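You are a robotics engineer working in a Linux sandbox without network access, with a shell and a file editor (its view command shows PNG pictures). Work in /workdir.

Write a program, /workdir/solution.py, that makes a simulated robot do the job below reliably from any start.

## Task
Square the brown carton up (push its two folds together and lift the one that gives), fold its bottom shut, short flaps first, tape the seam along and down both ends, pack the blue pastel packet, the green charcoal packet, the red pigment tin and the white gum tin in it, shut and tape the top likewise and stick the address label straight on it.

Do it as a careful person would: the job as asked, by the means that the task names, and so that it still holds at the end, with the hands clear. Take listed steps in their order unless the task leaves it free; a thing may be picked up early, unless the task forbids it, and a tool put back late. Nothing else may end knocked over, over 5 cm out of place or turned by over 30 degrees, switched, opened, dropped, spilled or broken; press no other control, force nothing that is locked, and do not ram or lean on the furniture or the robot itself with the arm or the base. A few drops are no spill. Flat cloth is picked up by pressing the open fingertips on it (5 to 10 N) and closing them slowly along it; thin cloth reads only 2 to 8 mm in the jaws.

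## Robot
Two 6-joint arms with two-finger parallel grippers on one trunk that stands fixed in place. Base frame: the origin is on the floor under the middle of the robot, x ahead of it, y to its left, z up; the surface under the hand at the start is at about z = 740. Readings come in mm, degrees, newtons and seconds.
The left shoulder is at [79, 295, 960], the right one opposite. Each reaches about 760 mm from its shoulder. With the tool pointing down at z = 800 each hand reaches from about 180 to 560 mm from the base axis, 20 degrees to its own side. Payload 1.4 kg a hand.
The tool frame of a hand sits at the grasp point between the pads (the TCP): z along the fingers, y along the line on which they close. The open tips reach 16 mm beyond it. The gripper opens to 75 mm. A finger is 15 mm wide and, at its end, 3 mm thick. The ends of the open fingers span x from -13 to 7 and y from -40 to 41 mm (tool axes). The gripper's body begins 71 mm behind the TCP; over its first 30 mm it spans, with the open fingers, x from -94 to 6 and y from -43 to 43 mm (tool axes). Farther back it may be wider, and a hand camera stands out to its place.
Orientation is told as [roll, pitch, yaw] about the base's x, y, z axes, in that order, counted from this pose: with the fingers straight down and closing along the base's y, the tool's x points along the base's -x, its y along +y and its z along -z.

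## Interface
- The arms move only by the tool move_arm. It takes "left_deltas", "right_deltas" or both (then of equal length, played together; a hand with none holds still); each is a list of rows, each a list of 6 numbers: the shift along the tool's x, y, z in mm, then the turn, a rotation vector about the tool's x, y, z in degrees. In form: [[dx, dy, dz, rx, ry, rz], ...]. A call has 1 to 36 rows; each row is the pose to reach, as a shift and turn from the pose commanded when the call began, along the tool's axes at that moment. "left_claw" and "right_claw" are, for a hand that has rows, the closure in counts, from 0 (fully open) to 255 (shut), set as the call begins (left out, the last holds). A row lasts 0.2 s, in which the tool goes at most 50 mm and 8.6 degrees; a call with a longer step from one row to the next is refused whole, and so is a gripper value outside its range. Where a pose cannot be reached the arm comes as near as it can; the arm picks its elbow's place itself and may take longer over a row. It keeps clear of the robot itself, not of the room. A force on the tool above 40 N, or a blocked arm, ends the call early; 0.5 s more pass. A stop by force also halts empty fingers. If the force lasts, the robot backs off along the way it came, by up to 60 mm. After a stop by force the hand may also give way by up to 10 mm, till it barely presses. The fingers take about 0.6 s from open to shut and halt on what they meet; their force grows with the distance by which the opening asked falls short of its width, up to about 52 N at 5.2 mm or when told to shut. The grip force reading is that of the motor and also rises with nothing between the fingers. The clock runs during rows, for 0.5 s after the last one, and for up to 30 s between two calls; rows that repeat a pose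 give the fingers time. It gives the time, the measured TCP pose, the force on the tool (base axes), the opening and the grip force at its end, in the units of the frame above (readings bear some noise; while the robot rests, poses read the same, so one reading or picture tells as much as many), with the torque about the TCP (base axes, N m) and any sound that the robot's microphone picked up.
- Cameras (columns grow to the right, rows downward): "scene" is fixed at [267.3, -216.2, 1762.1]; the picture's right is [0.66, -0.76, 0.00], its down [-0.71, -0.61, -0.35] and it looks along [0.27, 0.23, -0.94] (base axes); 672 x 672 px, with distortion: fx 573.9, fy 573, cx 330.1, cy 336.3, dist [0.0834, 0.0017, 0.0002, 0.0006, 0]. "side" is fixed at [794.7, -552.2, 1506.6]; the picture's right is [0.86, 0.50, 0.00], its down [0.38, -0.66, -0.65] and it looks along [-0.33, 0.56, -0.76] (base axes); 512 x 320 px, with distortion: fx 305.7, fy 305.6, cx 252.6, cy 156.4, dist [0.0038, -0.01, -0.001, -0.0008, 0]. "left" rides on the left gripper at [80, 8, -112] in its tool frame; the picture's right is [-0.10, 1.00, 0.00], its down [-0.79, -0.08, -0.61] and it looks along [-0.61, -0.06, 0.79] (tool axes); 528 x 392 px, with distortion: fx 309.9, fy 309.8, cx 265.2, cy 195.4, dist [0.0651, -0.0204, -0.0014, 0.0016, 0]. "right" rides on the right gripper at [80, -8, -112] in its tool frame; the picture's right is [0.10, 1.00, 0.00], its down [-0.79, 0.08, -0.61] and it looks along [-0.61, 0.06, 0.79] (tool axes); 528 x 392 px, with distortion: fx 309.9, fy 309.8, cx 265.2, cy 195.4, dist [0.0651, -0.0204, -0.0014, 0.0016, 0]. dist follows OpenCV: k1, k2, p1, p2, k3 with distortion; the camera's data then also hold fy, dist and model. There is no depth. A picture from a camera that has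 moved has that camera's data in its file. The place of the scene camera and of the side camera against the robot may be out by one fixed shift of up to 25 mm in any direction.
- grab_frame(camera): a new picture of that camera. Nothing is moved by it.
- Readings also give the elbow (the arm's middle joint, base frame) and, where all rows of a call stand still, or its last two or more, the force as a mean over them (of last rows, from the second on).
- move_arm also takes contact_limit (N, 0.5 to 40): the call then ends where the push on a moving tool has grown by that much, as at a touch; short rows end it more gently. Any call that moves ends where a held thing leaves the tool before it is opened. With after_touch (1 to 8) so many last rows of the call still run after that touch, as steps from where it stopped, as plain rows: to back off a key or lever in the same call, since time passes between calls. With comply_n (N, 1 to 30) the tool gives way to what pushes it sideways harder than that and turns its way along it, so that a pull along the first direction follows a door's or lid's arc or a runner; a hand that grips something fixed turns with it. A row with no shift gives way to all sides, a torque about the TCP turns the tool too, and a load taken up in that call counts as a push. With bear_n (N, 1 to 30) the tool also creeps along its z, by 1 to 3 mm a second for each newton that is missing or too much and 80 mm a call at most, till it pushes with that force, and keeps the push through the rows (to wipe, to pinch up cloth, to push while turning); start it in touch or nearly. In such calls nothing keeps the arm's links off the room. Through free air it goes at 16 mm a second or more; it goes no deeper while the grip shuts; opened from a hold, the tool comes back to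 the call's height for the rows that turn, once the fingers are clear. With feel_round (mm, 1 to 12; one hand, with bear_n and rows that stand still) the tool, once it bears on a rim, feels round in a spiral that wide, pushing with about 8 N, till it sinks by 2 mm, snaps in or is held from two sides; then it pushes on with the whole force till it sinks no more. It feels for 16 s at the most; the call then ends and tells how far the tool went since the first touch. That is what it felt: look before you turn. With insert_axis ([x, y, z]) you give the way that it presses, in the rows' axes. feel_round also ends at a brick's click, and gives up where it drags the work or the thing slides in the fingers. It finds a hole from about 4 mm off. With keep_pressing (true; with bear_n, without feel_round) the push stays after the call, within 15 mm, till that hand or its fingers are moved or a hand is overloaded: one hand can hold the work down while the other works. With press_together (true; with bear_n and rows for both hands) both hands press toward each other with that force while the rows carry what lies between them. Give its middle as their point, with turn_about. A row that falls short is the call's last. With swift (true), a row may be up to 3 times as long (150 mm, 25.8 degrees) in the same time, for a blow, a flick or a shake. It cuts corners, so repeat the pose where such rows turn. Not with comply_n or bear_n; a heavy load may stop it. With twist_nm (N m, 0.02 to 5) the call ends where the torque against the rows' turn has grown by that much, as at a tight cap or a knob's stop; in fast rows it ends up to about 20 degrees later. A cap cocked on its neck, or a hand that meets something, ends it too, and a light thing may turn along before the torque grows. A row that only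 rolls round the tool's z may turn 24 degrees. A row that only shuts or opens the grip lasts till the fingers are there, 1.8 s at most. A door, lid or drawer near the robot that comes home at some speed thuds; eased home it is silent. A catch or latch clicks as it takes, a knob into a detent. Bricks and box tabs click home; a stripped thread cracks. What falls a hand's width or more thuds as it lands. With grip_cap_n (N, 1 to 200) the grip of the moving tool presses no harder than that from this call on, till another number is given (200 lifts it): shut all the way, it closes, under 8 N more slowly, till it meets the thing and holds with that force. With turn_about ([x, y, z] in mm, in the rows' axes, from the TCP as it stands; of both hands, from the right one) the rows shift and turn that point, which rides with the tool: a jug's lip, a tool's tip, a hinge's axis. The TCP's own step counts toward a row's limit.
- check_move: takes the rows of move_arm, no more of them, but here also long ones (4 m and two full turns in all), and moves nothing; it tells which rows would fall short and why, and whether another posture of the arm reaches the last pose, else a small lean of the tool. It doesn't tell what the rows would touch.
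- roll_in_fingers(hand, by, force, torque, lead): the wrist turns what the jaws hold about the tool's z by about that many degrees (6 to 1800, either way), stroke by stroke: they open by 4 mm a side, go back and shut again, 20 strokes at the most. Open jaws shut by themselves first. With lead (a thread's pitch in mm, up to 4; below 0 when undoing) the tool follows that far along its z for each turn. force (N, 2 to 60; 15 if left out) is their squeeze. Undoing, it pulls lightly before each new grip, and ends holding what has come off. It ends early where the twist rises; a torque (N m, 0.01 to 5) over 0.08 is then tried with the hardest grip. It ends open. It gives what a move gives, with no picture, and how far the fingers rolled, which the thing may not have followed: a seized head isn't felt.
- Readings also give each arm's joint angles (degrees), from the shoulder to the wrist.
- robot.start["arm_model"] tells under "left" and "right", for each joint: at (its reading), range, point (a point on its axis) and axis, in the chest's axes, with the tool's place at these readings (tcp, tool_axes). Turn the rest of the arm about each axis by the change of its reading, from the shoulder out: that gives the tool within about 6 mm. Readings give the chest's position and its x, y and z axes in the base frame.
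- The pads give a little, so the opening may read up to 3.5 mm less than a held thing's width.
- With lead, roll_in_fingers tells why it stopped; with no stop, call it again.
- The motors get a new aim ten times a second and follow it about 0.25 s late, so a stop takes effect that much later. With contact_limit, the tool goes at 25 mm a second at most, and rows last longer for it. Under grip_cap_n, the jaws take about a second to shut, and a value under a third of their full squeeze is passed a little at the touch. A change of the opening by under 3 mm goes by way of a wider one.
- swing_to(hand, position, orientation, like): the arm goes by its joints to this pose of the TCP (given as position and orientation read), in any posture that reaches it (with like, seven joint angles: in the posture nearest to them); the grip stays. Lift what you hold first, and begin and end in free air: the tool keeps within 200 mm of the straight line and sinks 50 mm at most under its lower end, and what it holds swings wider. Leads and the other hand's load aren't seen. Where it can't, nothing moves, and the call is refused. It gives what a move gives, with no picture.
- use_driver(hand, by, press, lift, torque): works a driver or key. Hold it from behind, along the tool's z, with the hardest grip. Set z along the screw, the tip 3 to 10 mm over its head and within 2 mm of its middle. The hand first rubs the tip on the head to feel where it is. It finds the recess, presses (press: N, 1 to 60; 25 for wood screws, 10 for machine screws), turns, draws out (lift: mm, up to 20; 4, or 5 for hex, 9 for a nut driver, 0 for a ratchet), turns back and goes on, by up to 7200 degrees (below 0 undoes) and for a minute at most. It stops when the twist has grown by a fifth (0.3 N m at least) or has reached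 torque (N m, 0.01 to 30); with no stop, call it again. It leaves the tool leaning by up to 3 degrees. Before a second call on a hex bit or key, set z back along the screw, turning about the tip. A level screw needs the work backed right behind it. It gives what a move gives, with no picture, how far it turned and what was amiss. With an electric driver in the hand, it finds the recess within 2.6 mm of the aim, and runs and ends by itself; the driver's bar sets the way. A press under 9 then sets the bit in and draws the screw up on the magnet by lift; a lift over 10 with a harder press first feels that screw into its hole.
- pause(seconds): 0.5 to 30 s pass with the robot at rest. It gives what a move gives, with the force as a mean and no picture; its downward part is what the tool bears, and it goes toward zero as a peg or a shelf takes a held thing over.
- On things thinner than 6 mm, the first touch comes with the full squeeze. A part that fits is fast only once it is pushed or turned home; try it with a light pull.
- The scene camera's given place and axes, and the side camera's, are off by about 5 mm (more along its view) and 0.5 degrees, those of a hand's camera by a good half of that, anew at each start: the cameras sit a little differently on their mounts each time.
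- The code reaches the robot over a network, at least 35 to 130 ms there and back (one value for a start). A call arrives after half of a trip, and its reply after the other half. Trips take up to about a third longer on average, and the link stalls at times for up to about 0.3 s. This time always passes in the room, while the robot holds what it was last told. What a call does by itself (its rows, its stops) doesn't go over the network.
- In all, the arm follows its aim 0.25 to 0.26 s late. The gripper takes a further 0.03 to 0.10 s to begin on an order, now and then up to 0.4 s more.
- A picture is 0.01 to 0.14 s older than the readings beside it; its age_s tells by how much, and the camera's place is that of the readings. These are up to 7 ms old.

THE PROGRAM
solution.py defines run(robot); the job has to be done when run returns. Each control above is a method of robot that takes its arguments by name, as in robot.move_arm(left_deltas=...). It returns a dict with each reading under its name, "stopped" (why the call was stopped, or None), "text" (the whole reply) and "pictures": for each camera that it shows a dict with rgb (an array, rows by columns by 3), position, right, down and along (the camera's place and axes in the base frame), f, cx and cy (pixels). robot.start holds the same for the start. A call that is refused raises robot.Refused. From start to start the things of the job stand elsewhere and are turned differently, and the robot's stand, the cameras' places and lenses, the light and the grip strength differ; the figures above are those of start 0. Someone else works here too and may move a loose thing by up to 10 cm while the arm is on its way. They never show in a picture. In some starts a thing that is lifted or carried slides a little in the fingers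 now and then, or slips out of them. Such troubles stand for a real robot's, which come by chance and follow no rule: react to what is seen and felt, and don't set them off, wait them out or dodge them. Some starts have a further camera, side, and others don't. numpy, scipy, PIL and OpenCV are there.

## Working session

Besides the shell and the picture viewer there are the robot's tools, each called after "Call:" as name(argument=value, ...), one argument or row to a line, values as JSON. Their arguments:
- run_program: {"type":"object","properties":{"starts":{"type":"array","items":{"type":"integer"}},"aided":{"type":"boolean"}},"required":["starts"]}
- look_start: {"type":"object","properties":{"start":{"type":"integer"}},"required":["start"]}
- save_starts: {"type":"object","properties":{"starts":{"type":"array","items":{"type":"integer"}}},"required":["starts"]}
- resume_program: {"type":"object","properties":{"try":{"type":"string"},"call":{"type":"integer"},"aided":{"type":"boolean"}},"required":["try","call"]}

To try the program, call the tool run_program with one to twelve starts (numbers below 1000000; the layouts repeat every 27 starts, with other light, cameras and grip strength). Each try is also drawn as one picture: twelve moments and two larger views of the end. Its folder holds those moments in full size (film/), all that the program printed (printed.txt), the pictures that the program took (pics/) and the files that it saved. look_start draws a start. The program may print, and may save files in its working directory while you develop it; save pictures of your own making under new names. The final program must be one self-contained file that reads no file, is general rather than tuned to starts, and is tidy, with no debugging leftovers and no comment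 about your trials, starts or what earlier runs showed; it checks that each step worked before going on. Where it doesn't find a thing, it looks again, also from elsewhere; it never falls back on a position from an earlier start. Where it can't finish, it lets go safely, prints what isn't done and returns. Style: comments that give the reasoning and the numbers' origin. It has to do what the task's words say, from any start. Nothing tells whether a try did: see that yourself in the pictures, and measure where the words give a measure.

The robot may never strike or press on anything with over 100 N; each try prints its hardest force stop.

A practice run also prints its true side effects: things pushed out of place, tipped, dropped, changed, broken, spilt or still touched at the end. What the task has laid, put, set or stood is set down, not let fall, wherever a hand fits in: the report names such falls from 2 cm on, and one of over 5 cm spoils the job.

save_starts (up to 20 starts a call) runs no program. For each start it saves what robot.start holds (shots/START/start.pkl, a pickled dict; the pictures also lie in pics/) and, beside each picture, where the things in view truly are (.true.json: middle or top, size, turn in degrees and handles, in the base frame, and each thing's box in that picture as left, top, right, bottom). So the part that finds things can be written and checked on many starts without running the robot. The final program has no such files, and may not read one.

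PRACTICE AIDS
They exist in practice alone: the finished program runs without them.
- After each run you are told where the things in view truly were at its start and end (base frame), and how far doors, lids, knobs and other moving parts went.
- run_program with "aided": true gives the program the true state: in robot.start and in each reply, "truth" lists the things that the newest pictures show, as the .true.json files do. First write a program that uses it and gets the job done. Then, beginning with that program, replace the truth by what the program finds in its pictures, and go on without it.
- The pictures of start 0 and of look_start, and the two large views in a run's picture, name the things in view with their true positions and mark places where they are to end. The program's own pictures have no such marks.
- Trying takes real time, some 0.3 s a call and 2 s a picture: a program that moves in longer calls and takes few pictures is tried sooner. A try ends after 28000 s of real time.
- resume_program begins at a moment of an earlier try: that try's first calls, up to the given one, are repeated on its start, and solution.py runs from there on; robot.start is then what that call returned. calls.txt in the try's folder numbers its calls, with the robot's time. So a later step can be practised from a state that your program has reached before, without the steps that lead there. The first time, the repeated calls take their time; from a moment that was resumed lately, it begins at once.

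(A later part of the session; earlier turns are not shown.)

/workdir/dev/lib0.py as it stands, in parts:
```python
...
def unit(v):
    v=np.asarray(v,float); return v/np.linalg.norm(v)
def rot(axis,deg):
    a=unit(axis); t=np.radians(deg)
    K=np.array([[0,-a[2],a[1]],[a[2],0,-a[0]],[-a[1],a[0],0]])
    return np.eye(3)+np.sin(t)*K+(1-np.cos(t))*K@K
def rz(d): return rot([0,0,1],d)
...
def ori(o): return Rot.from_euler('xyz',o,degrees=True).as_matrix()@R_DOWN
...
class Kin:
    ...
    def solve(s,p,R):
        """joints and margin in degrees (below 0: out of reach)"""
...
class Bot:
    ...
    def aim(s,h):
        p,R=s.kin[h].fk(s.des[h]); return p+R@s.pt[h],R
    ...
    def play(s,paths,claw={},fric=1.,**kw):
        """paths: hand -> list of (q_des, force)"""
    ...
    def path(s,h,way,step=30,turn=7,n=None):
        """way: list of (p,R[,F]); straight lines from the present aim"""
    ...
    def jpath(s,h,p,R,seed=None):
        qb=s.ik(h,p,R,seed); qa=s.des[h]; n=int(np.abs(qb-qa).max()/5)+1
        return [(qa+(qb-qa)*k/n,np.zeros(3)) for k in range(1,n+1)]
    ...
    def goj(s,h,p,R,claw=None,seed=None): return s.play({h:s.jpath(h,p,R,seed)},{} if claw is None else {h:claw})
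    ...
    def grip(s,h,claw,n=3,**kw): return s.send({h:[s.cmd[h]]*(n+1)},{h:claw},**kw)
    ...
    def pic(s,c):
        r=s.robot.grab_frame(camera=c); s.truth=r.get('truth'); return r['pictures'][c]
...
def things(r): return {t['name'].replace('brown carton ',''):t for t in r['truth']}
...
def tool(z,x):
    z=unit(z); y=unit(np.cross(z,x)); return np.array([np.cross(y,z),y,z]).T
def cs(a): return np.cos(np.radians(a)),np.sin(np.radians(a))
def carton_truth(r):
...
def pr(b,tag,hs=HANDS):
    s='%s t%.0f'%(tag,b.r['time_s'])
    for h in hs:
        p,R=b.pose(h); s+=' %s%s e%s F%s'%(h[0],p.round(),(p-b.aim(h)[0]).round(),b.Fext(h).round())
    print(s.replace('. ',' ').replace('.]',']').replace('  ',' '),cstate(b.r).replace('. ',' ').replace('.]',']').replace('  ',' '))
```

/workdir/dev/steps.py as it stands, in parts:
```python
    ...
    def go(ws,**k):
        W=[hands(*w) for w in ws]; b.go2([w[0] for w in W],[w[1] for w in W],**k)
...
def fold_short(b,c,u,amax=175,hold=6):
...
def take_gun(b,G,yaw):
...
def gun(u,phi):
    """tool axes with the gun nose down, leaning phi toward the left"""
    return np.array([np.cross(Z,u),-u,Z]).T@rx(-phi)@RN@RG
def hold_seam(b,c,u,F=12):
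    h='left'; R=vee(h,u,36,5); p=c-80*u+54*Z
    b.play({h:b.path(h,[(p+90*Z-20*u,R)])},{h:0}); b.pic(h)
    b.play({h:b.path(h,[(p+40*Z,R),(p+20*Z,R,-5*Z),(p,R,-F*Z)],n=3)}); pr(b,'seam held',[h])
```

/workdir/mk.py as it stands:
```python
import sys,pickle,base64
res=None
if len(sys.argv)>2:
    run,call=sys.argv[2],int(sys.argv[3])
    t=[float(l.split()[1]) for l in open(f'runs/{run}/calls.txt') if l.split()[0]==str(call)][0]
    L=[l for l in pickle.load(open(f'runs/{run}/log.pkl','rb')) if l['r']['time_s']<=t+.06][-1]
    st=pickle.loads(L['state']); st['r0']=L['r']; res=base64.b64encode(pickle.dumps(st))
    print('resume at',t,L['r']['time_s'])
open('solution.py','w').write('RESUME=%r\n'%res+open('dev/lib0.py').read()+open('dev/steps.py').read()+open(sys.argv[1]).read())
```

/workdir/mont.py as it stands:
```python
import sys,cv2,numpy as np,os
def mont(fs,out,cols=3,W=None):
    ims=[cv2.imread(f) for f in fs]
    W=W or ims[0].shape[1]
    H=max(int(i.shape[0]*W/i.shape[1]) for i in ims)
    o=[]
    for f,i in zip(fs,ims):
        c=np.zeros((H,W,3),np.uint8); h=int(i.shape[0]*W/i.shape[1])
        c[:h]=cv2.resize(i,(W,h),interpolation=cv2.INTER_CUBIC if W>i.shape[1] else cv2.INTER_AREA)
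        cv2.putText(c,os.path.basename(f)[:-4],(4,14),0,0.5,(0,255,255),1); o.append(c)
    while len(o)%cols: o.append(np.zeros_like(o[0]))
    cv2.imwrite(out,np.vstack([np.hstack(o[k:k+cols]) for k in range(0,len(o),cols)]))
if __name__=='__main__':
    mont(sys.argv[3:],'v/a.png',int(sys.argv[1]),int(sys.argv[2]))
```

Call:
resume_program(
  try="013_start6",
  call=27,
  aided=true,
)

```text
start 6: the program ran to its end; ended at 132 s after 41 calls; force stops 0; side effects: parcel gun is still touched; parcel back bottom is still touched; parcel front bottom is still touched; picture: runs/018_start6/film.png
truly, at the start (base frame, mm): brown carton middle [455.0, -65.0, 742.0], turned -90.0 degrees; blue pastel packet middle [427.0, 185.0, 752.0], turned 106.0 degrees; brown carton inside top [410.0, -65.0, 828.0], turned -90.0 degrees; green charcoal packet middle [335.0, 150.0, 751.0], turned -94.0 degrees; red pigment tin middle [531.0, 276.0, 761.0], turned -90.0 degrees; white gum tin middle [603.0, 266.0, 758.0], turned -108.0 degrees; address label middle [620.0, 155.0, 815.0], turned -90.0 degrees; brown carton left bottom flap middle [365.0, -30.0, 749.0], turned to 0.0 degrees (shut 90.0, open 0.0); brown carton front bottom flap middle [361.0, -65.0, 742.0], turned to 0.0 degrees (shut 90.0, open 0.0); brown carton back bottom flap middle [361.0, -235.0, 752.0], turned to 0.0 degrees (shut 90.0, open 0.0); brown carton left wall middle [455.0, -30.0, 749.0], turned to 2.0 degrees (shut 90.0, open 0.0); brown carton right bottom flap middle [365.0, -270.0, 745.0], turned to -0.0 degrees (shut 90.0, open 0.0); brown carton back wall middle [455.0, -235.0, 752.0], turned to 178.0 degrees (shut 90.0, open 0.0); label feeder middle [646.0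, 155.0, 777.0], turned -90.0 degrees; brown carton right wall middle [455.0, -270.0, 745.0], turned to 2.0 degrees (shut 90.0, open 0.0); brown carton left top flap middle [545.0, -30.0, 749.0], turned to 0.0 degrees (shut 90.0, open 0.0)
truly, at the end (base frame, mm): brown carton middle [394.0, -124.0, 875.0], turned -43.0 degrees; blue pastel packet middle [427.0, 185.0, 752.0], turned 106.0 degrees; brown carton inside top [452.0, -60.0, 920.0], turned -43.0 degrees; green charcoal packet middle [335.0, 150.0, 751.0], turned -94.0 degrees; red pigment tin middle [531.0, 276.0, 761.0], turned -90.0 degrees; white gum tin middle [603.0, 266.0, 758.0], turned -108.0 degrees; address label middle [620.0, 155.0, 815.0], turned -90.0 degrees; brown carton left bottom flap middle [396.0, -10.0, 914.0], turned to 100.4 degrees (shut 90.0, open 0.0); brown carton left wall middle [366.0, 21.0, 875.0], turned to 87.7 degrees (shut 90.0, open 0.0); red tape gun middle [645.0, -222.0, 1047.0], turned 37.0 degrees; brown carton front bottom flap middle [398.0, -119.0, 968.0], turned to 10.0 degrees (shut 90.0, open 0.0); brown carton back bottom flap middle [504.0, -14.0, 967.0], turned to 23.5 degrees (shut 90.0, open 0.0); brown carton back wall middle [517.0, -1.0, 876.0], turned to 92.3 degrees (shut 90.0, open 0.0); brown carton left top flap middle [367.0, 21.0, 786.0], turned to 0.8 degrees (shut 90.0, open 0.0); brown carton right bottom flap middle [514.0, -115.0, 914.0], turned to 100.5 degrees (shut 90.0, open 0.0); brown carton front top flap middle [401.0, -116.0, 782.0], turned to 12.3 degrees (shut 90.0, open 0.0)
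truly, parts that move: brown carton left bottom flap turns from 90 (shut) to 0 (open) degrees: 0 at the start, 0 to 163.2 on the way, 100.4 at the end; brown carton front bottom flap turns from 90 (shut) to 0 (open) degrees: 0 at the start, 0 to 14.8 on the way, 10 at the end; brown carton back bottom flap turns from 90 (shut) to 0 (open) degrees: 0 at the start, 0 to 29 on the way, 23.5 at the end; brown carton left wall turns from 90 (shut) to 0 (open) degrees: 2 at the start, 2 to 88.1 on the way, 87.7 at the end; brown carton right bottom flap turns from 90 (shut) to 0 (open) degrees: -0 at the start, -1.3 to 163 on the way, 100.5 at the end; brown carton back wall turns from 90 (shut) to 0 (open) degrees: 178 at the start, 91.9 to 178 on the way, 92.3 at the end; brown carton right wall turns from 90 (shut) to 0 (open) degrees: 2 at the start, 2 to 88.1 on the way, 87.7 at the end; brown carton left top flap turns from 90 (shut) to 0 (open) degrees: 0 at the start, 0 to 0.8 on the way, 0.8 at the end
3] F[-2 -1 4] c [ 410 -109 877] u [ 38 -93 -0] v [  0  0 -100] lbf=108 lw=88 rbf=108 rw=88
up t80 l[ 363  20 1054] e[ 2 -1 -1] F[-2 3 4] r[ 465 -234 1054] e[ 0 -3 -2] F[-1 -0 3] c [ 410 -109 877] u [ 38 -93 -0] v [  0  0 -100] lbf=108 lw=88 rbf=108 rw=88
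UNREACHABLE left [ 521.3  -47.1 1038. ] [ -2.7 -41.3 -46.1] [34.3 54.8 13.8 71.2 79.6 -9. ] 28
beside t84 l[516 -45 994] e[-1 4 1] F[ 2 -2 -2] r[ 301 -169 987] e[-1 -1 -6] F[ 1 1 -3] c [ 409 -109 876] u [ 37 -93  0] v [ -0  -0 -100] lbf=108 lw=88 rbf=108 rw=88
long 30 t87 l[469 -66 982] e[11 7 -5] F[-4 -2 -0] r[ 345 -152 982] e[-16 -7 -5] F[ 5 3 -3] c [ 416 -105 876] u [ 40 -92  0] v [  0  -0 -100] bbf=29 btf=3 fbf=15 ftf=-2 lbf=106 lw=88 rbf=106 rw=88
long 60 t89 l[420 -68 950] e[ -8  2 -14] F[-2 -1 -2] r[ 389 -144 955] e[-2 2 -9] F[ 2 -1 2] c [465 -69 876] u [ 61 -79 -0] v [ -0  0 -100] bbf=28 fbf=6 lbf=101 lw=88 rbf=101 rw=88
long 90 t91 l[423 -62 956] e[13 -8 24] F[ 2 -2 -10] r[ 402 -164 921] e[ -8 -1 -11] F[ 1 -1 -1] c [466 -47 878] u [ 72 -69  1] v [  1  -0 -100] bbf=28 fbf=6 ftf=2 lbf=100 lw=88 rbf=101 rw=88
pressed t92 l[424 -64 956] e[14 -9 24] F[ 1 -0 -9] r[ 403 -166 919] e[ -6 -3 -13] F[ 0 -0 -3] c [466 -48 877] u [ 72 -69  1] v [  1  -0 -100] bbf=28 fbf=7 ftf=2 lbf=100 lw=88 rbf=101 rw=88
held t99 l[424 -63 956] e[14 -9 24] F[ 1 -0 -9] r[ 402 -167 918] e[ -7 -4 -14] F[ 0 -0 -3] c [466 -47 877] u [ 72 -69  1] v [  1  -0 -100] bbf=28 fbf=7 ftf=2 lbf=100 lw=88 rbf=101 rw=88
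released t101 l[461 -73 996] e[ 0 -1 2] F[-2 2 2] r[ 361 -146 997] e[ 3 -0 2] F[-1 1 -3] c [467 -48 876] u [ 72 -69 -0] v [  0  0 -100] bbf=28 fbf=6 ftf=2 lbf=100 lw=88 rbf=101 rw=88
seam held t106 l[390  3 930] e[-19 -5  0] F[ 6 -3 -21] c [455 -61 875] u [ 73 -69 -0] v [  1  1 -100] bbf=24 fbf=10 ftf=12 lbf=100 lw=88 rbf=101
{'name': 'red tape gun', 'centre': [474.0, -486.0, 769.0], 'size': [307.0, 125.0, 58.0], 'yaw': 10.0, 'tilt': 0, 'foot_top_z': [740.0, 798.0], 'handles': [[385.0, -519.0, 769.0]]}
gun turned by 17.0
gun gripped 21.8 t121 r[ 432 -523 765] e[-5 5 -1] F[-0 -1 0] c [455 -62 875] u [ 73 -69 -0] v [  0  1 -100] bbf=24 fbf=10 ftf=12 lbf=100 lw=88 rbf=100
{'name': 'red tape gun', 'centre': [472.0, -488.0, 881.0], 'size': [307.0, 125.0, 58.0], 'yaw': 29.0, 'tilt': 1, 'foot_top_z': [851.0, 912.0], 'handles': [[399.0, -548.0, 882.0]]}
gun ready t132 l[391  1 930] e[-18 -6 -0] F[ 6 -2 -19] r[ 602 -185 900] e[ -9  1 -16] F[1 0 1] c [455 -62 875] u [ 73 -69 -0] v [  0  1 -100] bbf=24 fbf=10 ftf=12 lbf=100 lw=88 rbf=100
```

View /workdir/runs/018_start6/film.png

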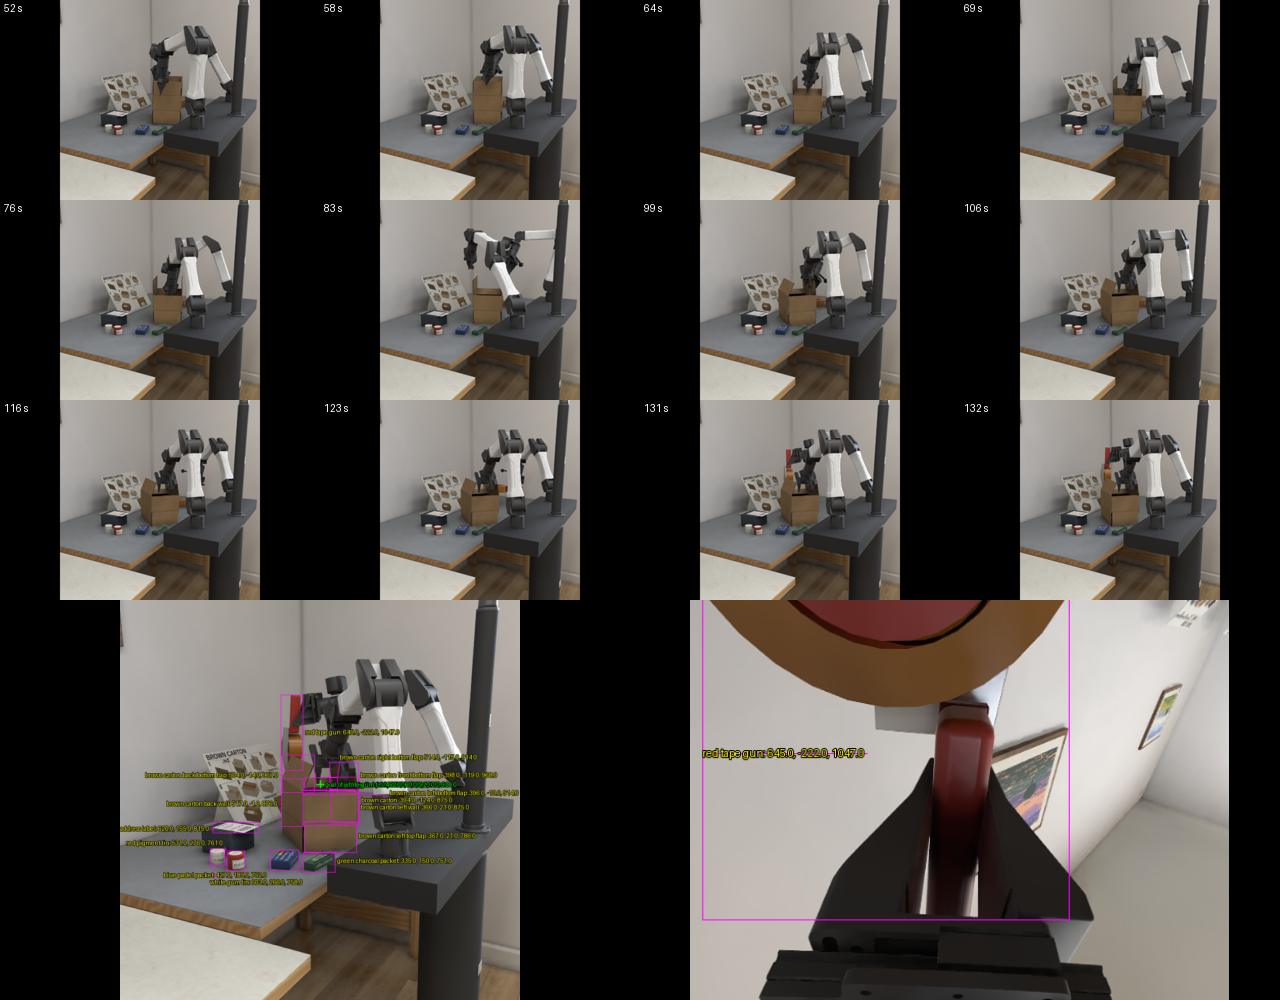

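```bash
cd /workdir && cat runs/018_start6/printed.txt; ls runs/018_start6/pics runs/018_start6/film; cat runs/018_start6/calls.txt | tail -50
```

```text
UNREACHABLE right [ 487.1 -287.5 1035.4] [ -4.  -39.9  84.6] [ -8.2  35.6  47.2  88.   50.  -90.3] 63
beside t58 l[352 43 983] e[-1 3 -2] F[ 3 -4 -7] r[ 470 -251 980] e[-2 -0 -5] F[ 1 1 -2] c [ 409 -108 876] u [ 38 -93  0] v [ -0  -0 -100] bbf=2 lw=88 rw=88
short 30 t60 l[372 -3 972] e[-5 14 -8] F[ 0 -3 -0] r[ 458 -210 980] e[ 12 -15  0] F[-1 6 -5] c [ 408 -106 876] u [ 37 -93 -0] v [  0  0 -100] bbf=2 lbf=24 lw=88 rbf=20 rw=88
short 90 t64 l[385 -36 926] e[-4 12 -3] F[ 2 -4 -9] r[ 445 -174 932] e[17 -8 4] F[ -0  3 -10] c [ 408 -106 877] u [ 37 -93  0] v [  0  0 -100] lbf=85 lw=88 rbf=95 rw=88
short 120 t65 l[391 -37 901] e[5 4 1] F[ 1 -0 -8] r[ 434 -174 899] e[ 6 1 -0] F[ 1 -2 -6] c [ 408 -106 877] u [ 37 -93  0] v [  0  0 -100] lbf=111 lw=88 rbf=125 rw=88
short 150 t67 l[380 -22 877] e[ 1 1 -0] F[-2 3 0] r[ 436 -193 877] e[ 1 -0 -1] F[ 2 -2 -4] c [ 408 -106 876] u [ 37 -93 -0] v [  0  0 -100] lbf=141 lw=88 rbf=152 rw=88
short 175 t69 l[372 -6 868] e[ 2 -4 0] F[-1 3 -1] r[ 443 -205 871] e[-1 9 3] F[ 3 -4 -2] c [ 408 -106 876] u [ 38 -92  0] v [ -0  -0 -100] lbf=163 lw=87 rbf=163 rw=87
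held t76 l[372 -6 868] e[ 2 -4 0] F[-1 3 -1] r[ 444 -205 871] e[-1 9 3] F[ 3 -4 -2] c [ 409 -106 876] u [ 38 -92  0] v [  0  0 -100] lbf=163 lw=87 rbf=163 rw=87
released t79 l[381 -30 976] e[-0 -1 -4] F[-3 3 7] r[ 441 -186 978] e[ 2 -1 -3] F[-2 -1 4] c [ 410 -109 877] u [ 38 -93 -0] v [  0  0 -100] lbf=108 lw=88 rbf=108 rw=88
up t80 l[ 363  20 1054] e[ 2 -1 -1] F[-2 3 4] r[ 465 -234 1054] e[ 0 -3 -2] F[-1 -0 3] c [ 410 -109 877] u [ 38 -93 -0] v [  0  0 -100] lbf=108 lw=88 rbf=108 rw=88
UNREACHABLE left [ 521.3  -47.1 1038. ] [ -2.7 -41.3 -46.1] [34.3 54.8 13.8 71.2 79.6 -9. ] 28
beside t84 l[516 -45 994] e[-1 4 1] F[ 2 -2 -2] r[ 301 -169 987] e[-1 -1 -6] F[ 1 1 -3] c [ 409 -109 876] u [ 37 -93  0] v [ -0  -0 -100] lbf=108 lw=88 rbf=108 rw=88
long 30 t87 l[469 -66 982] e[11 7 -5] F[-4 -2 -0] r[ 345 -152 982] e[-16 -7 -5] F[ 5 3 -3] c [ 416 -105 876] u [ 40 -92  0] v [  0  -0 -100] bbf=29 btf=3 fbf=15 ftf=-2 lbf=106 lw=88 rbf=106 rw=88
long 60 t89 l[420 -68 950] e[ -8  2 -14] F[-2 -1 -2] r[ 389 -144 955] e[-2 2 -9] F[ 2 -1 2] c [465 -69 876] u [ 61 -79 -0] v [ -0  0 -100] bbf=28 fbf=6 lbf=101 lw=88 rbf=101 rw=88
long 90 t91 l[423 -62 956] e[13 -8 24] F[ 2 -2 -10] r[ 402 -164 921] e[ -8 -1 -11] F[ 1 -1 -1] c [466 -47 878] u [ 72 -69  1] v [  1  -0 -100] bbf=28 fbf=6 ftf=2 lbf=100 lw=88 rbf=101 rw=88
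pressed t92 l[424 -64 956] e[14 -9 24] F[ 1 -0 -9] r[ 403 -166 919] e[ -6 -3 -13] F[ 0 -0 -3] c [466 -48 877] u [ 72 -69  1] v [  1  -0 -100] bbf=28 fbf=7 ftf=2 lbf=100 lw=88 rbf=101 rw=88
held t99 l[424 -63 956] e[14 -9 24] F[ 1 -0 -9] r[ 402 -167 918] e[ -7 -4 -14] F[ 0 -0 -3] c [466 -47 877] u [ 72 -69  1] v [  1  -0 -100] bbf=28 fbf=7 ftf=2 lbf=100 lw=88 rbf=101 rw=88
released t101 l[461 -73 996] e[ 0 -1 2] F[-2 2 2] r[ 361 -146 997] e[ 3 -0 2] F[-1 1 -3] c [467 -48 876] u [ 72 -69 -0] v [  0  0 -100] bbf=28 fbf=6 ftf=2 lbf=100 lw=88 rbf=101 rw=88
seam held t106 l[390  3 930] e[-19 -5  0] F[ 6 -3 -21] c [455 -61 875] u [ 73 -69 -0] v [  1  1 -100] bbf=24 fbf=10 ftf=12 lbf=100 lw=88 rbf=101
{'name': 'red tape gun', 'centre': [474.0, -486.0, 769.0], 'size': [307.0, 125.0, 58.0], 'yaw': 10.0, 'tilt': 0, 'foot_top_z': [740.0, 798.0], 'handles': [[385.0, -519.0, 769.0]]}
gun turned by 17.0
gun gripped 21.8 t121 r[ 432 -523 765] e[-5 5 -1] F[-0 -1 0] c [455 -62 875] u [ 73 -69 -0] v [  0  1 -100] bbf=24 fbf=10 ftf=12 lbf=100 lw=88 rbf=100
{'name': 'red tape gun', 'centre': [472.0, -488.0, 881.0], 'size': [307.0, 125.0, 58.0], 'yaw': 29.0, 'tilt': 1, 'foot_top_z': [851.0, 912.0], 'handles': [[399.0, -548.0, 882.0]]}
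gun ready t132 l[391  1 930] e[-18 -6 -0] F[ 6 -2 -19] r[ 602 -185 900] e[ -9  1 -16] F[1 0 1] c [455 -62 875] u [ 73 -69 -0] v [  0  1 -100] bbf=24 fbf=10 ftf=12 lbf=100 lw=88 rbf=100
runs/018_start6/film:
00_52s.png
01_58s.png
02_64s.png
03_69s.png
04_76s.png
05_83s.png
06_99s.png
07_106s.png
08_116s.png
09_123s.png
10_131s.png
11_132s.png

runs/018_start6/pics:
038_side.json
038_side.png
051_side.json
051_side.png
054_side.json
054_side.png
063_side.json
063_side.png
067_side.json
067_side.png
069_side.json
069_side.png
071_left.json
071_left.png
075_right.json
075_right.png
079_right.json
079_right.png
084_right.json
084_right.png
088_left.json
088_left.png
089_side.json
089_side.png
19 42.9 s move_arm
20 43.0 s grab_frame
21 45.1 s move_arm
22 46.8 s move_arm
23 48.0 s move_arm
24 49.5 s move_arm
25 50.8 s move_arm
26 52.2 s move_arm
27 53.7 s move_arm
28 53.9 s grab_frame
29 56.6 s move_arm
30 57.9 s move_arm
31 60.3 s move_arm
32 63.5 s move_arm
33 65.4 s move_arm
34 67.2 s move_arm
35 69.2 s move_arm
36 75.8 s pause
37 76.0 s grab_frame
38 79.0 s move_arm
39 80.5 s move_arm
40 80.7 s grab_frame
41 83.2 s move_arm
42 84.4 s move_arm
43 87.1 s move_arm
44 89.0 s move_arm
45 90.8 s move_arm
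46 92.1 s move_arm
47 92.2 s grab_frame
48 98.9 s pause
49 100.8 s move_arm
50 101.0 s grab_frame
51 102.5 s move_arm
52 102.6 s grab_frame
53 103.7 s move_arm
54 103.9 s grab_frame
55 106.4 s move_arm
56 109.3 s move_arm
57 109.5 s grab_frame
58 115.7 s move_arm
59 117.0 s move_arm
60 117.1 s grab_frame
61 118.6 s move_arm
62 120.7 s move_arm
63 122.5 s move_arm
64 122.7 s grab_frame
65 130.6 s move_arm
66 131.7 s move_arm
67 131.8 s grab_frame
68 132.0 s grab_frame
```

```bash
cd /workdir
cat >> dev/steps.py <<'E'
def press_long(b,c,u,side,hold=5,du=0,d=35,Fv=4):
    """right hand alone; side -1 near flap, +1 far flap"""
    h='right'; f=np.cross(Z,u); n=-side*f
    b.pt[h]=np.array([7 if side>0 else -13,0,16.])
    dr=lambda a: cs(a)[1]*n+cs(a)[0]*Z
    def at(a,up=0,F=0,out=0):
        L=np.interp(a,[35,90],[45,20]) if side>0 else np.interp(a,[50,90],[25,15]); s=L if side>0 else 43+L
        p=c+50.5*Z-86.75*n+87*dr(a)-d*dr(max(a,s))+3.5*dr(a-90)+up*Z+du*u-out*n
        return p,tool(-cs(L)[0]*Z+cs(L)[1]*f,-f),-F*Z
    if side<0: b.goj(h,*at(0,25,0,25)[:2],claw=60)
    else: b.play({h:b.path(h,[(b.aim(h)[0]*[1,1,0]+(c[2]+165)*Z,at(0)[1]),at(0,55,0,0),at(0,45,0,20)])})
    b.go(h,*at(0,0,0,15)); pr(b,'beside',[h])
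    for grp in((0,10,20),(30,45),(60,75,90)):
        b.play({h:b.path(h,[at(a,0,Fv+a/25) for a in grp],n=3)}); pr(b,'long %d'%grp[-1],[h])
    b.r=b.robot.pause(seconds=hold); pr(b,'held',[h]); b.pic('side')
    b.play({h:b.path(h,[at(70,5),at(50,15),at(45,40)],n=2)}); pr(b,'released',[h])
E
cat > dev/e10.py <<'E'
def frame(b):
    b.pic('side'); b.r['truth']=b.truth
    c,R=carton_truth(b.r); u=R[:,0].copy(); u[2]=0
    return c,unit(u)
def main(b):
    c,u=frame(b)
    b.goj('left',np.array([330,200,1000.]),ori([0,-15,0]))
    press_long(b,c,u,-1)
    c,u=frame(b); press_long(b,c,u,1)
    b.goj('right',np.array([440,-470,930.]),ori([0,-20,0])); b.pic('right'); g=things(dict(truth=b.truth)).get('red tape gun')
    c,u=frame(b); hold_seam(b,c,u,10)
    take_gun(b,np.array(g['centre'])+rz(g['yaw'])@[141.5,-50.5,0],g['yaw'])
    b.goj('right',c+200*u+40*Z,gun(u,0)); pr(b,'gun ready'); b.pic('left'); b.pic('side')
E
python3 mk.py dev/e10.py 018_start6 40
```

```text
resume at 80.7 80.5
```

Call:
resume_program(
  try="018_start6",
  call=40,
  aided=true,
)

```text
start 6: the program ran to its end; ended at 152 s after 35 calls; force stops 0; side effects: parcel left bottom is still touched; parcel gun is still touched; picture: runs/019_start6/film.png
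truly, at the start (base frame, mm): brown carton middle [455.0, -65.0, 742.0], turned -90.0 degrees; blue pastel packet middle [427.0, 185.0, 752.0], turned 106.0 degrees; brown carton inside top [410.0, -65.0, 828.0], turned -90.0 degrees; green charcoal packet middle [335.0, 150.0, 751.0], turned -94.0 degrees; red pigment tin middle [531.0, 276.0, 761.0], turned -90.0 degrees; white gum tin middle [603.0, 266.0, 758.0], turned -108.0 degrees; address label middle [620.0, 155.0, 815.0], turned -90.0 degrees; brown carton left bottom flap middle [365.0, -30.0, 749.0], turned to 0.0 degrees (shut 90.0, open 0.0); brown carton front bottom flap middle [361.0, -65.0, 742.0], turned to 0.0 degrees (shut 90.0, open 0.0); brown carton back bottom flap middle [361.0, -235.0, 752.0], turned to 0.0 degrees (shut 90.0, open 0.0); brown carton left wall middle [455.0, -30.0, 749.0], turned to 2.0 degrees (shut 90.0, open 0.0); brown carton right bottom flap middle [365.0, -270.0, 745.0], turned to -0.0 degrees (shut 90.0, open 0.0); brown carton back wall middle [455.0, -235.0, 752.0], turned to 178.0 degrees (shut 90.0, open 0.0); label feeder middle [646.0, 155.0, 777.0], turned -90.0 degrees; brown carton right wall middle [455.0, -270.0, 745.0], turned to 2.0 degrees (shut 90.0, open 0.0); brown carton left top flap middle [545.0, -30.0, 749.0], turned to 0.0 degrees (shut 90.0, open 0.0)
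truly, at the end (base frame, mm): brown carton middle [268.0, -129.0, 876.0], turned -83.0 degrees; blue pastel packet middle [427.0, 185.0, 752.0], turned 106.0 degrees; brown carton inside top [354.0, -118.0, 921.0], turned -83.0 degrees; green charcoal packet middle [335.0, 150.0, 751.0], turned -94.0 degrees; red pigment tin middle [531.0, 276.0, 761.0], turned -90.0 degrees; white gum tin middle [603.0, 266.0, 758.0], turned -108.0 degrees; address label middle [620.0, 155.0, 815.0], turned -90.0 degrees; brown carton left bottom flap middle [342.0, -35.0, 897.0], turned to 127.8 degrees (shut 90.0, open 0.0); brown carton left wall middle [340.0, -1.0, 876.0], turned to 87.7 degrees (shut 90.0, open 0.0); red tape gun middle [431.0, -404.0, 1067.0], turned -4.0 degrees; brown carton back wall middle [441.0, -114.0, 876.0], turned to 92.3 degrees (shut 90.0, open 0.0); brown carton front bottom flap middle [273.0, -128.0, 970.0], turned to 7.6 degrees (shut 90.0, open 0.0); brown carton left top flap middle [340.0, -1.0, 787.0], turned to 0.8 degrees (shut 90.0, open 0.0); brown carton back bottom flap middle [440.0, -114.0, 970.0], turned to 1.5 degrees (shut 90.0, open 0.0); brown carton right bottom flap middle [366.0, -200.0, 917.0], turned to 98.4 degrees (shut 90.0, open 0.0); brown carton front top flap middle [269.0, -129.0, 783.0], turned to 1.5 degrees (shut 90.0, open 0.0)
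truly, parts that move: brown carton left bottom flap turns from 90 (shut) to 0 (open) degrees: 0 at the start, 0 to 163.2 on the way, 127.8 at the end; brown carton front bottom flap turns from 90 (shut) to 0 (open) degrees: 0 at the start, 0 to 24.6 on the way, 7.6 at the end; brown carton back bottom flap turns from 90 (shut) to 0 (open) degrees: 0 at the start, -0.6 to 4.7 on the way, 1.5 at the end; brown carton left wall turns from 90 (shut) to 0 (open) degrees: 2 at the start, 2 to 88.1 on the way, 87.7 at the end; brown carton right bottom flap turns from 90 (shut) to 0 (open) degrees: -0 at the start, -1.3 to 163 on the way, 98.4 at the end; brown carton back wall turns from 90 (shut) to 0 (open) degrees: 178 at the start, 91.9 to 178 on the way, 92.3 at the end; brown carton right wall turns from 90 (shut) to 0 (open) degrees: 2 at the start, 2 to 88.1 on the way, 87.7 at the end; brown carton left top flap turns from 90 (shut) to 0 (open) degrees: 0 at the start, 0 to 0.8 on the way, 0.8 at the end
beside t89 r[ 277 -162 997] e[-5 -2 -4] F[ 3 1 -6] c [ 409 -108 876] u [ 37 -93 -0] v [ -0  0 -100] lbf=108 lw=88 rbf=108 rw=88
long 20 t92 r[ 310 -150 977] e[-13 -6 -20] F[-0 -0 4] c [ 409 -108 876] u [ 37 -93 -0] v [ -0  0 -100] lbf=108 lw=88 rbf=108 rw=88
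long 45 t93 r[ 335 -142 956] e[-19 -10 -22] F[0 0 2] c [ 425 -102 876] u [ 40 -92 -0] v [ -0  0 -100] fbf=2 lbf=102 lw=88 rbf=102 rw=88
long 90 t96 r[ 380 -121 933] e[2 1 3] F[-0 -0 -8] c [456 -88 876] u [ 41 -91 -0] v [ -0  0 -100] fbf=23 ftf=-3 lbf=102 lw=88 rbf=102 rw=88
held t102 r[ 380 -121 931] e[3 0 1] F[-1 -0 -8] c [456 -88 876] u [ 41 -91 -0] v [ -0  0 -100] fbf=25 ftf=-3 lbf=101 lw=88 rbf=101 rw=88
released t104 r[ 356 -131 1018] e[2 0 0] F[-3 -2 6] c [465 -85 876] u [ 41 -91 -0] v [ -0  0 -100] fbf=11 lbf=98 lw=88 rbf=99 rw=88
UNREACHABLE right [ 588.5  -30.  1034.1] [  0.  -45.   23.9] [27.7 55.8 13.8 65.5 92.7  2.7] 31
beside t108 r[580 -30 990] e[-4 2 1] F[1 0 1] c [465 -85 876] u [ 41 -91  0] v [ -0  -0 -100] fbf=11 lbf=98 lw=88 rbf=99 rw=88
long 20 t111 r[538 -52 970] e[ -4 -1 -15] F[-0 -0 -2] c [ 431 -104 876] u [ 41 -91  0] v [ -0  -0 -100] bbf=4 fbf=11 lbf=98 lw=88 rbf=99 rw=88
long 45 t113 r[503 -67 946] e[-10 -4 -20] F[-3 -1 -1] c [ 385 -126 876] u [ 41 -91  0] v [ -0  -0 -100] bbf=5 btf=-2 fbf=11 lbf=98 lw=88 rbf=99 rw=88
long 90 t115 r[497 -74 935] e[ 0 -3 5] F[ -0  1 -10] c [ 387 -125 878] u [ 41 -91  0] v [ -2  -1 -100] fbf=11 lbf=98 lw=88 rbf=99 rw=88
held t121 r[495 -75 935] e[-2 -4 5] F[ 1  1 -11] c [ 386 -126 877] u [ 41 -91  0] v [ -1  -1 -100] fbf=11 lbf=98 lw=88 rbf=98 rw=88
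released t123 r[512 -65 998] e[-1 -2 -8] F[-4 -2 6] c [ 382 -128 876] u [ 41 -91  0] v [ -0  -0 -100] fbf=11 lbf=98 lw=88 rbf=98 rw=88
seam held t133 l[351 -54 887] e[-18 23 -44] F[ 0 -1 -6] c [ 358 -126 876] u [ 15 -99 -0] v [ -0  0 -100] bbf=2 fbf=8 lbf=127 lw=88 rbf=98
gun turned by 17.0
gun gripped 21.8 t144 r[ 432 -522 765] e[-5 6 -1] F[-1 -1 1] c [ 354 -121 876] u [ 11 -99 -0] v [ -0  0 -100] bbf=2 fbf=8 lbf=127 lw=88 rbf=98
{'name': 'red tape gun', 'centre': [470.0, -490.0, 881.0], 'size': [307.0, 125.0, 58.0], 'yaw': 28.0, 'tilt': 1, 'foot_top_z': [850.0, 913.0], 'handles': [[396.0, -549.0, 882.0]]}
gun ready t152 l[347 -51 881] e[-21 26 -49] F[ 0 -0 -4] r[ 420 -349 919] e[-3 3 3] F[ 5 1 -4] c [ 354 -121 876] u [ 11 -99 -0] v [ -0  0 -100] fbf=8 lbf=128 lw=88 rbf=98
```

```bash
cd /workdir && ls runs/019_start6/pics runs/019_start6/film; python3 mont.py 3 520 runs/019_start6/pics/*side.png
```

```text
runs/019_start6/film:
00_52s.png
01_58s.png
02_69s.png
03_76s.png
04_81s.png
05_93s.png
06_102s.png
07_115s.png
08_123s.png
09_130s.png
10_152s.png
11_152s.png

runs/019_start6/pics:
055_side.json
055_side.png
056_side.json
056_side.png
068_side.json
068_side.png
070_side.json
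070_side.png
079_side.json
079_side.png
083_right.json
083_right.png
084_side.json
084_side.png
087_left.json
087_left.png
092_right.json
092_right.png
096_right.json
096_right.png
099_left.json
099_left.png
100_side.json
100_side.png
```

View /workdir/v/a.png

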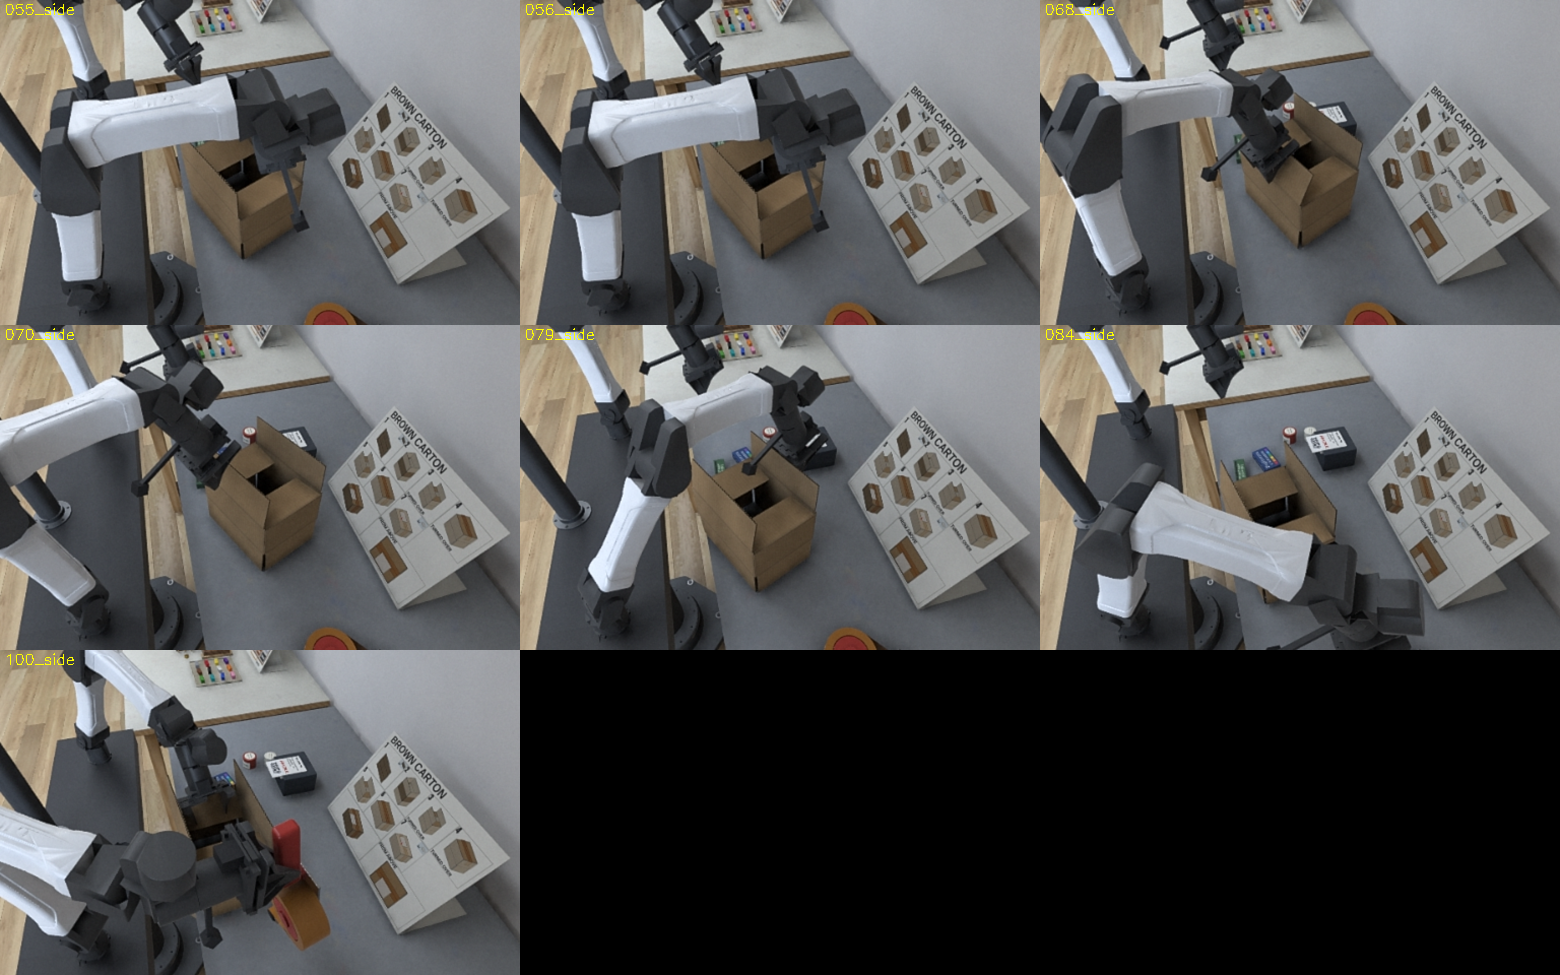

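```bash
cd /workdir && cat > dev/e11.py <<'E'
def look_at(eye,target,up):
    """tool pose of the left hand that puts its camera at eye, looking at target"""
    al=unit(np.array(target,float)-eye); ri=unit(np.cross(al,up)); dn=np.cross(al,ri)
    A=np.array([unit([-.10,1,0]),unit([-.79,-.08,-.61]),unit([-.61,-.06,.79])]).T
    R=Rot.from_matrix(np.array([ri,dn,al]).T@A.T).as_matrix()
    return eye-R@[80,8,-112],R
def main(b):
    b.pt['left']=np.zeros(3); b.pt['right']=np.zeros(3)
    P=np.array([380,-130,900.])
    best=None
    for el in (0,10,20,30):
      for az in (70,80,90,100,110,120):
        for a in range(0,360,15):
            d=np.array([cs(az)[0]*cs(el)[0],cs(az)[1]*cs(el)[0],cs(el)[1]]); eye=P+60*Z+300*d
            p,R=look_at(eye,P+60*Z,rot(d,a)@Z); m=b.kin['left'].solve(p,R)[1]
            sc=min(m,10)-.3*el-.2*abs(az-90)
            if best is None or sc>best[0]: best=(sc,p,R,el,az,a,m)
    print(best[3:])
    b.play({'left':b.jpath('left',best[1],best[2]),'right':b.jpath('right',P,ori([0,0,0]))},{'left':0,'right':255})
    b.pic('left'); b.pic('right'); pr(b,'a')
    b.grip('right',0); b.pic('left'); b.pic('right')
    b.goj('right',P,ori([0,0,90])); b.pic('left')
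    b.grip('right',255); b.pic('left')
    b.goj('right',P,ori([0,0,45])); b.pic('left')
E
python3 mk.py dev/e11.py
```

```text
(no output)
```

Call:
run_program(
  starts=[0],
  aided=true,
)

```text
start 0: the program ran to its end; ended at 16 s after 12 calls; force stops 0; side effects: none; picture: runs/020_start0/film.png
truly, at the start (base frame, mm): brown carton middle [450.0, -11.0, 742.0], turned -94.0 degrees; blue pastel packet middle [522.0, 183.0, 752.0], turned 84.0 degrees; brown carton inside top [405.0, -9.0, 828.0], turned -94.0 degrees; green charcoal packet middle [449.0, 226.0, 751.0], turned -95.0 degrees; red pigment tin middle [548.0, 316.0, 761.0], turned -129.0 degrees; white gum tin middle [680.0, 86.0, 758.0], turned 86.0 degrees; address label middle [644.0, 208.0, 815.0], turned -85.0 degrees; brown carton front bottom flap middle [356.0, -5.0, 742.0], turned to 0.0 degrees (shut 90.0, open 0.0); brown carton back bottom flap middle [345.0, -175.0, 752.0], turned to 0.0 degrees (shut 90.0, open 0.0); brown carton left bottom flap middle [362.0, 29.0, 749.0], turned to 0.0 degrees (shut 90.0, open 0.0); brown carton back wall middle [439.0, -181.0, 752.0], turned to 178.0 degrees (shut 90.0, open 0.0); brown carton left wall middle [452.0, 24.0, 749.0], turned to 2.0 degrees (shut 90.0, open 0.0); brown carton front top flap middle [543.0, -17.0, 742.0], turned to 0.0 degrees (shut 90.0, open 0.0); brown carton left top flap middle [542.0, 18.0, 749.0], turned to 0.0 degrees (shut 90.0, open 0.0); brown carton back top flap middle [532.0, -187.0, 752.0], turned to 0.0 degrees (shut 90.0, open 0.0); label feeder middle [670.0, 210.0, 777.0], turned -85.0 degrees
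truly, at the end (base frame, mm): blue pastel packet middle [522.0, 183.0, 752.0], turned 84.0 degrees; brown carton inside top [405.0, -9.0, 828.0], turned -94.0 degrees; green charcoal packet middle [449.0, 226.0, 751.0], turned -95.0 degrees; red pigment tin middle [548.0, 316.0, 761.0], turned -129.0 degrees; white gum tin middle [680.0, 86.0, 758.0], turned 86.0 degrees; address label middle [644.0, 208.0, 815.0], turned -85.0 degrees; brown carton back bottom flap middle [345.0, -175.0, 752.0], turned to 0.0 degrees (shut 90.0, open 0.0); brown carton back wall middle [439.0, -181.0, 752.0], turned to 178.0 degrees (shut 90.0, open 0.0); brown carton left bottom flap middle [362.0, 29.0, 749.0], turned to 0.0 degrees (shut 90.0, open 0.0); brown carton front bottom flap middle [356.0, -5.0, 742.0], turned to 0.0 degrees (shut 90.0, open 0.0); brown carton left wall middle [452.0, 24.0, 749.0], turned to 2.0 degrees (shut 90.0, open 0.0); brown carton back top flap middle [532.0, -187.0, 752.0], turned to 0.0 degrees (shut 90.0, open 0.0); brown carton left top flap middle [542.0, 18.0, 749.0], turned to 0.0 degrees (shut 90.0, open 0.0); brown carton front top flap middle [543.0, -17.0, 742.0], turned to 0.0 degrees (shut 90.0, open 0.0); red tape gun middle [474.0, -436.0, 769.0], turned 10.0 degrees; label feeder middle [670.0, 210.0, 777.0], turned -85.0 degrees
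truly, parts that move: brown carton front bottom flap turns from 90 (shut) to 0 (open) degrees: 0 at the start, 0 to 0 on the way, 0 at the end; brown carton back bottom flap turns from 90 (shut) to 0 (open) degrees: 0 at the start, 0 to 0 on the way, 0 at the end; brown carton left bottom flap turns from 90 (shut) to 0 (open) degrees: 0 at the start, 0 to 0 on the way, 0 at the end; brown carton back wall turns from 90 (shut) to 0 (open) degrees: 178 at the start, 178 to 178 on the way, 178 at the end; brown carton left wall turns from 90 (shut) to 0 (open) degrees: 2 at the start, 2 to 2 on the way, 2 at the end; brown carton front top flap turns from 90 (shut) to 0 (open) degrees: 0 at the start, 0 to 0 on the way, 0 at the end; brown carton left top flap turns from 90 (shut) to 0 (open) degrees: 0 at the start, 0 to 0 on the way, 0 at the end; brown carton back top flap turns from 90 (shut) to 0 (open) degrees: 0 at the start, 0 to 0 on the way, 0 at the end
(0, 90, 105, np.float64(19.173043254257436))
a t6 l[385 33 954] e[-0 1 -4] F[-9 6 5] r[ 380 -133 897] e[ 0 -3 -3] F[1 1 2] c [444 -93 730] u [ -5 -90 -44] v [100 -6  0] lw=2
```

```bash
cd /workdir && ls runs/020_start0/pics; python3 mont.py 3 528 runs/020_start0/pics/00[2-9]*.png runs/020_start0/pics/01*.png
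```

```text
000_left.json
000_left.png
000_right.json
000_right.png
000_scene.json
000_scene.png
000_side.json
000_side.png
003_left.json
003_left.png
004_right.json
004_right.png
006_left.json
006_left.png
007_right.json
007_right.png
010_left.json
010_left.png
012_left.json
012_left.png
014_left.json
014_left.png
```

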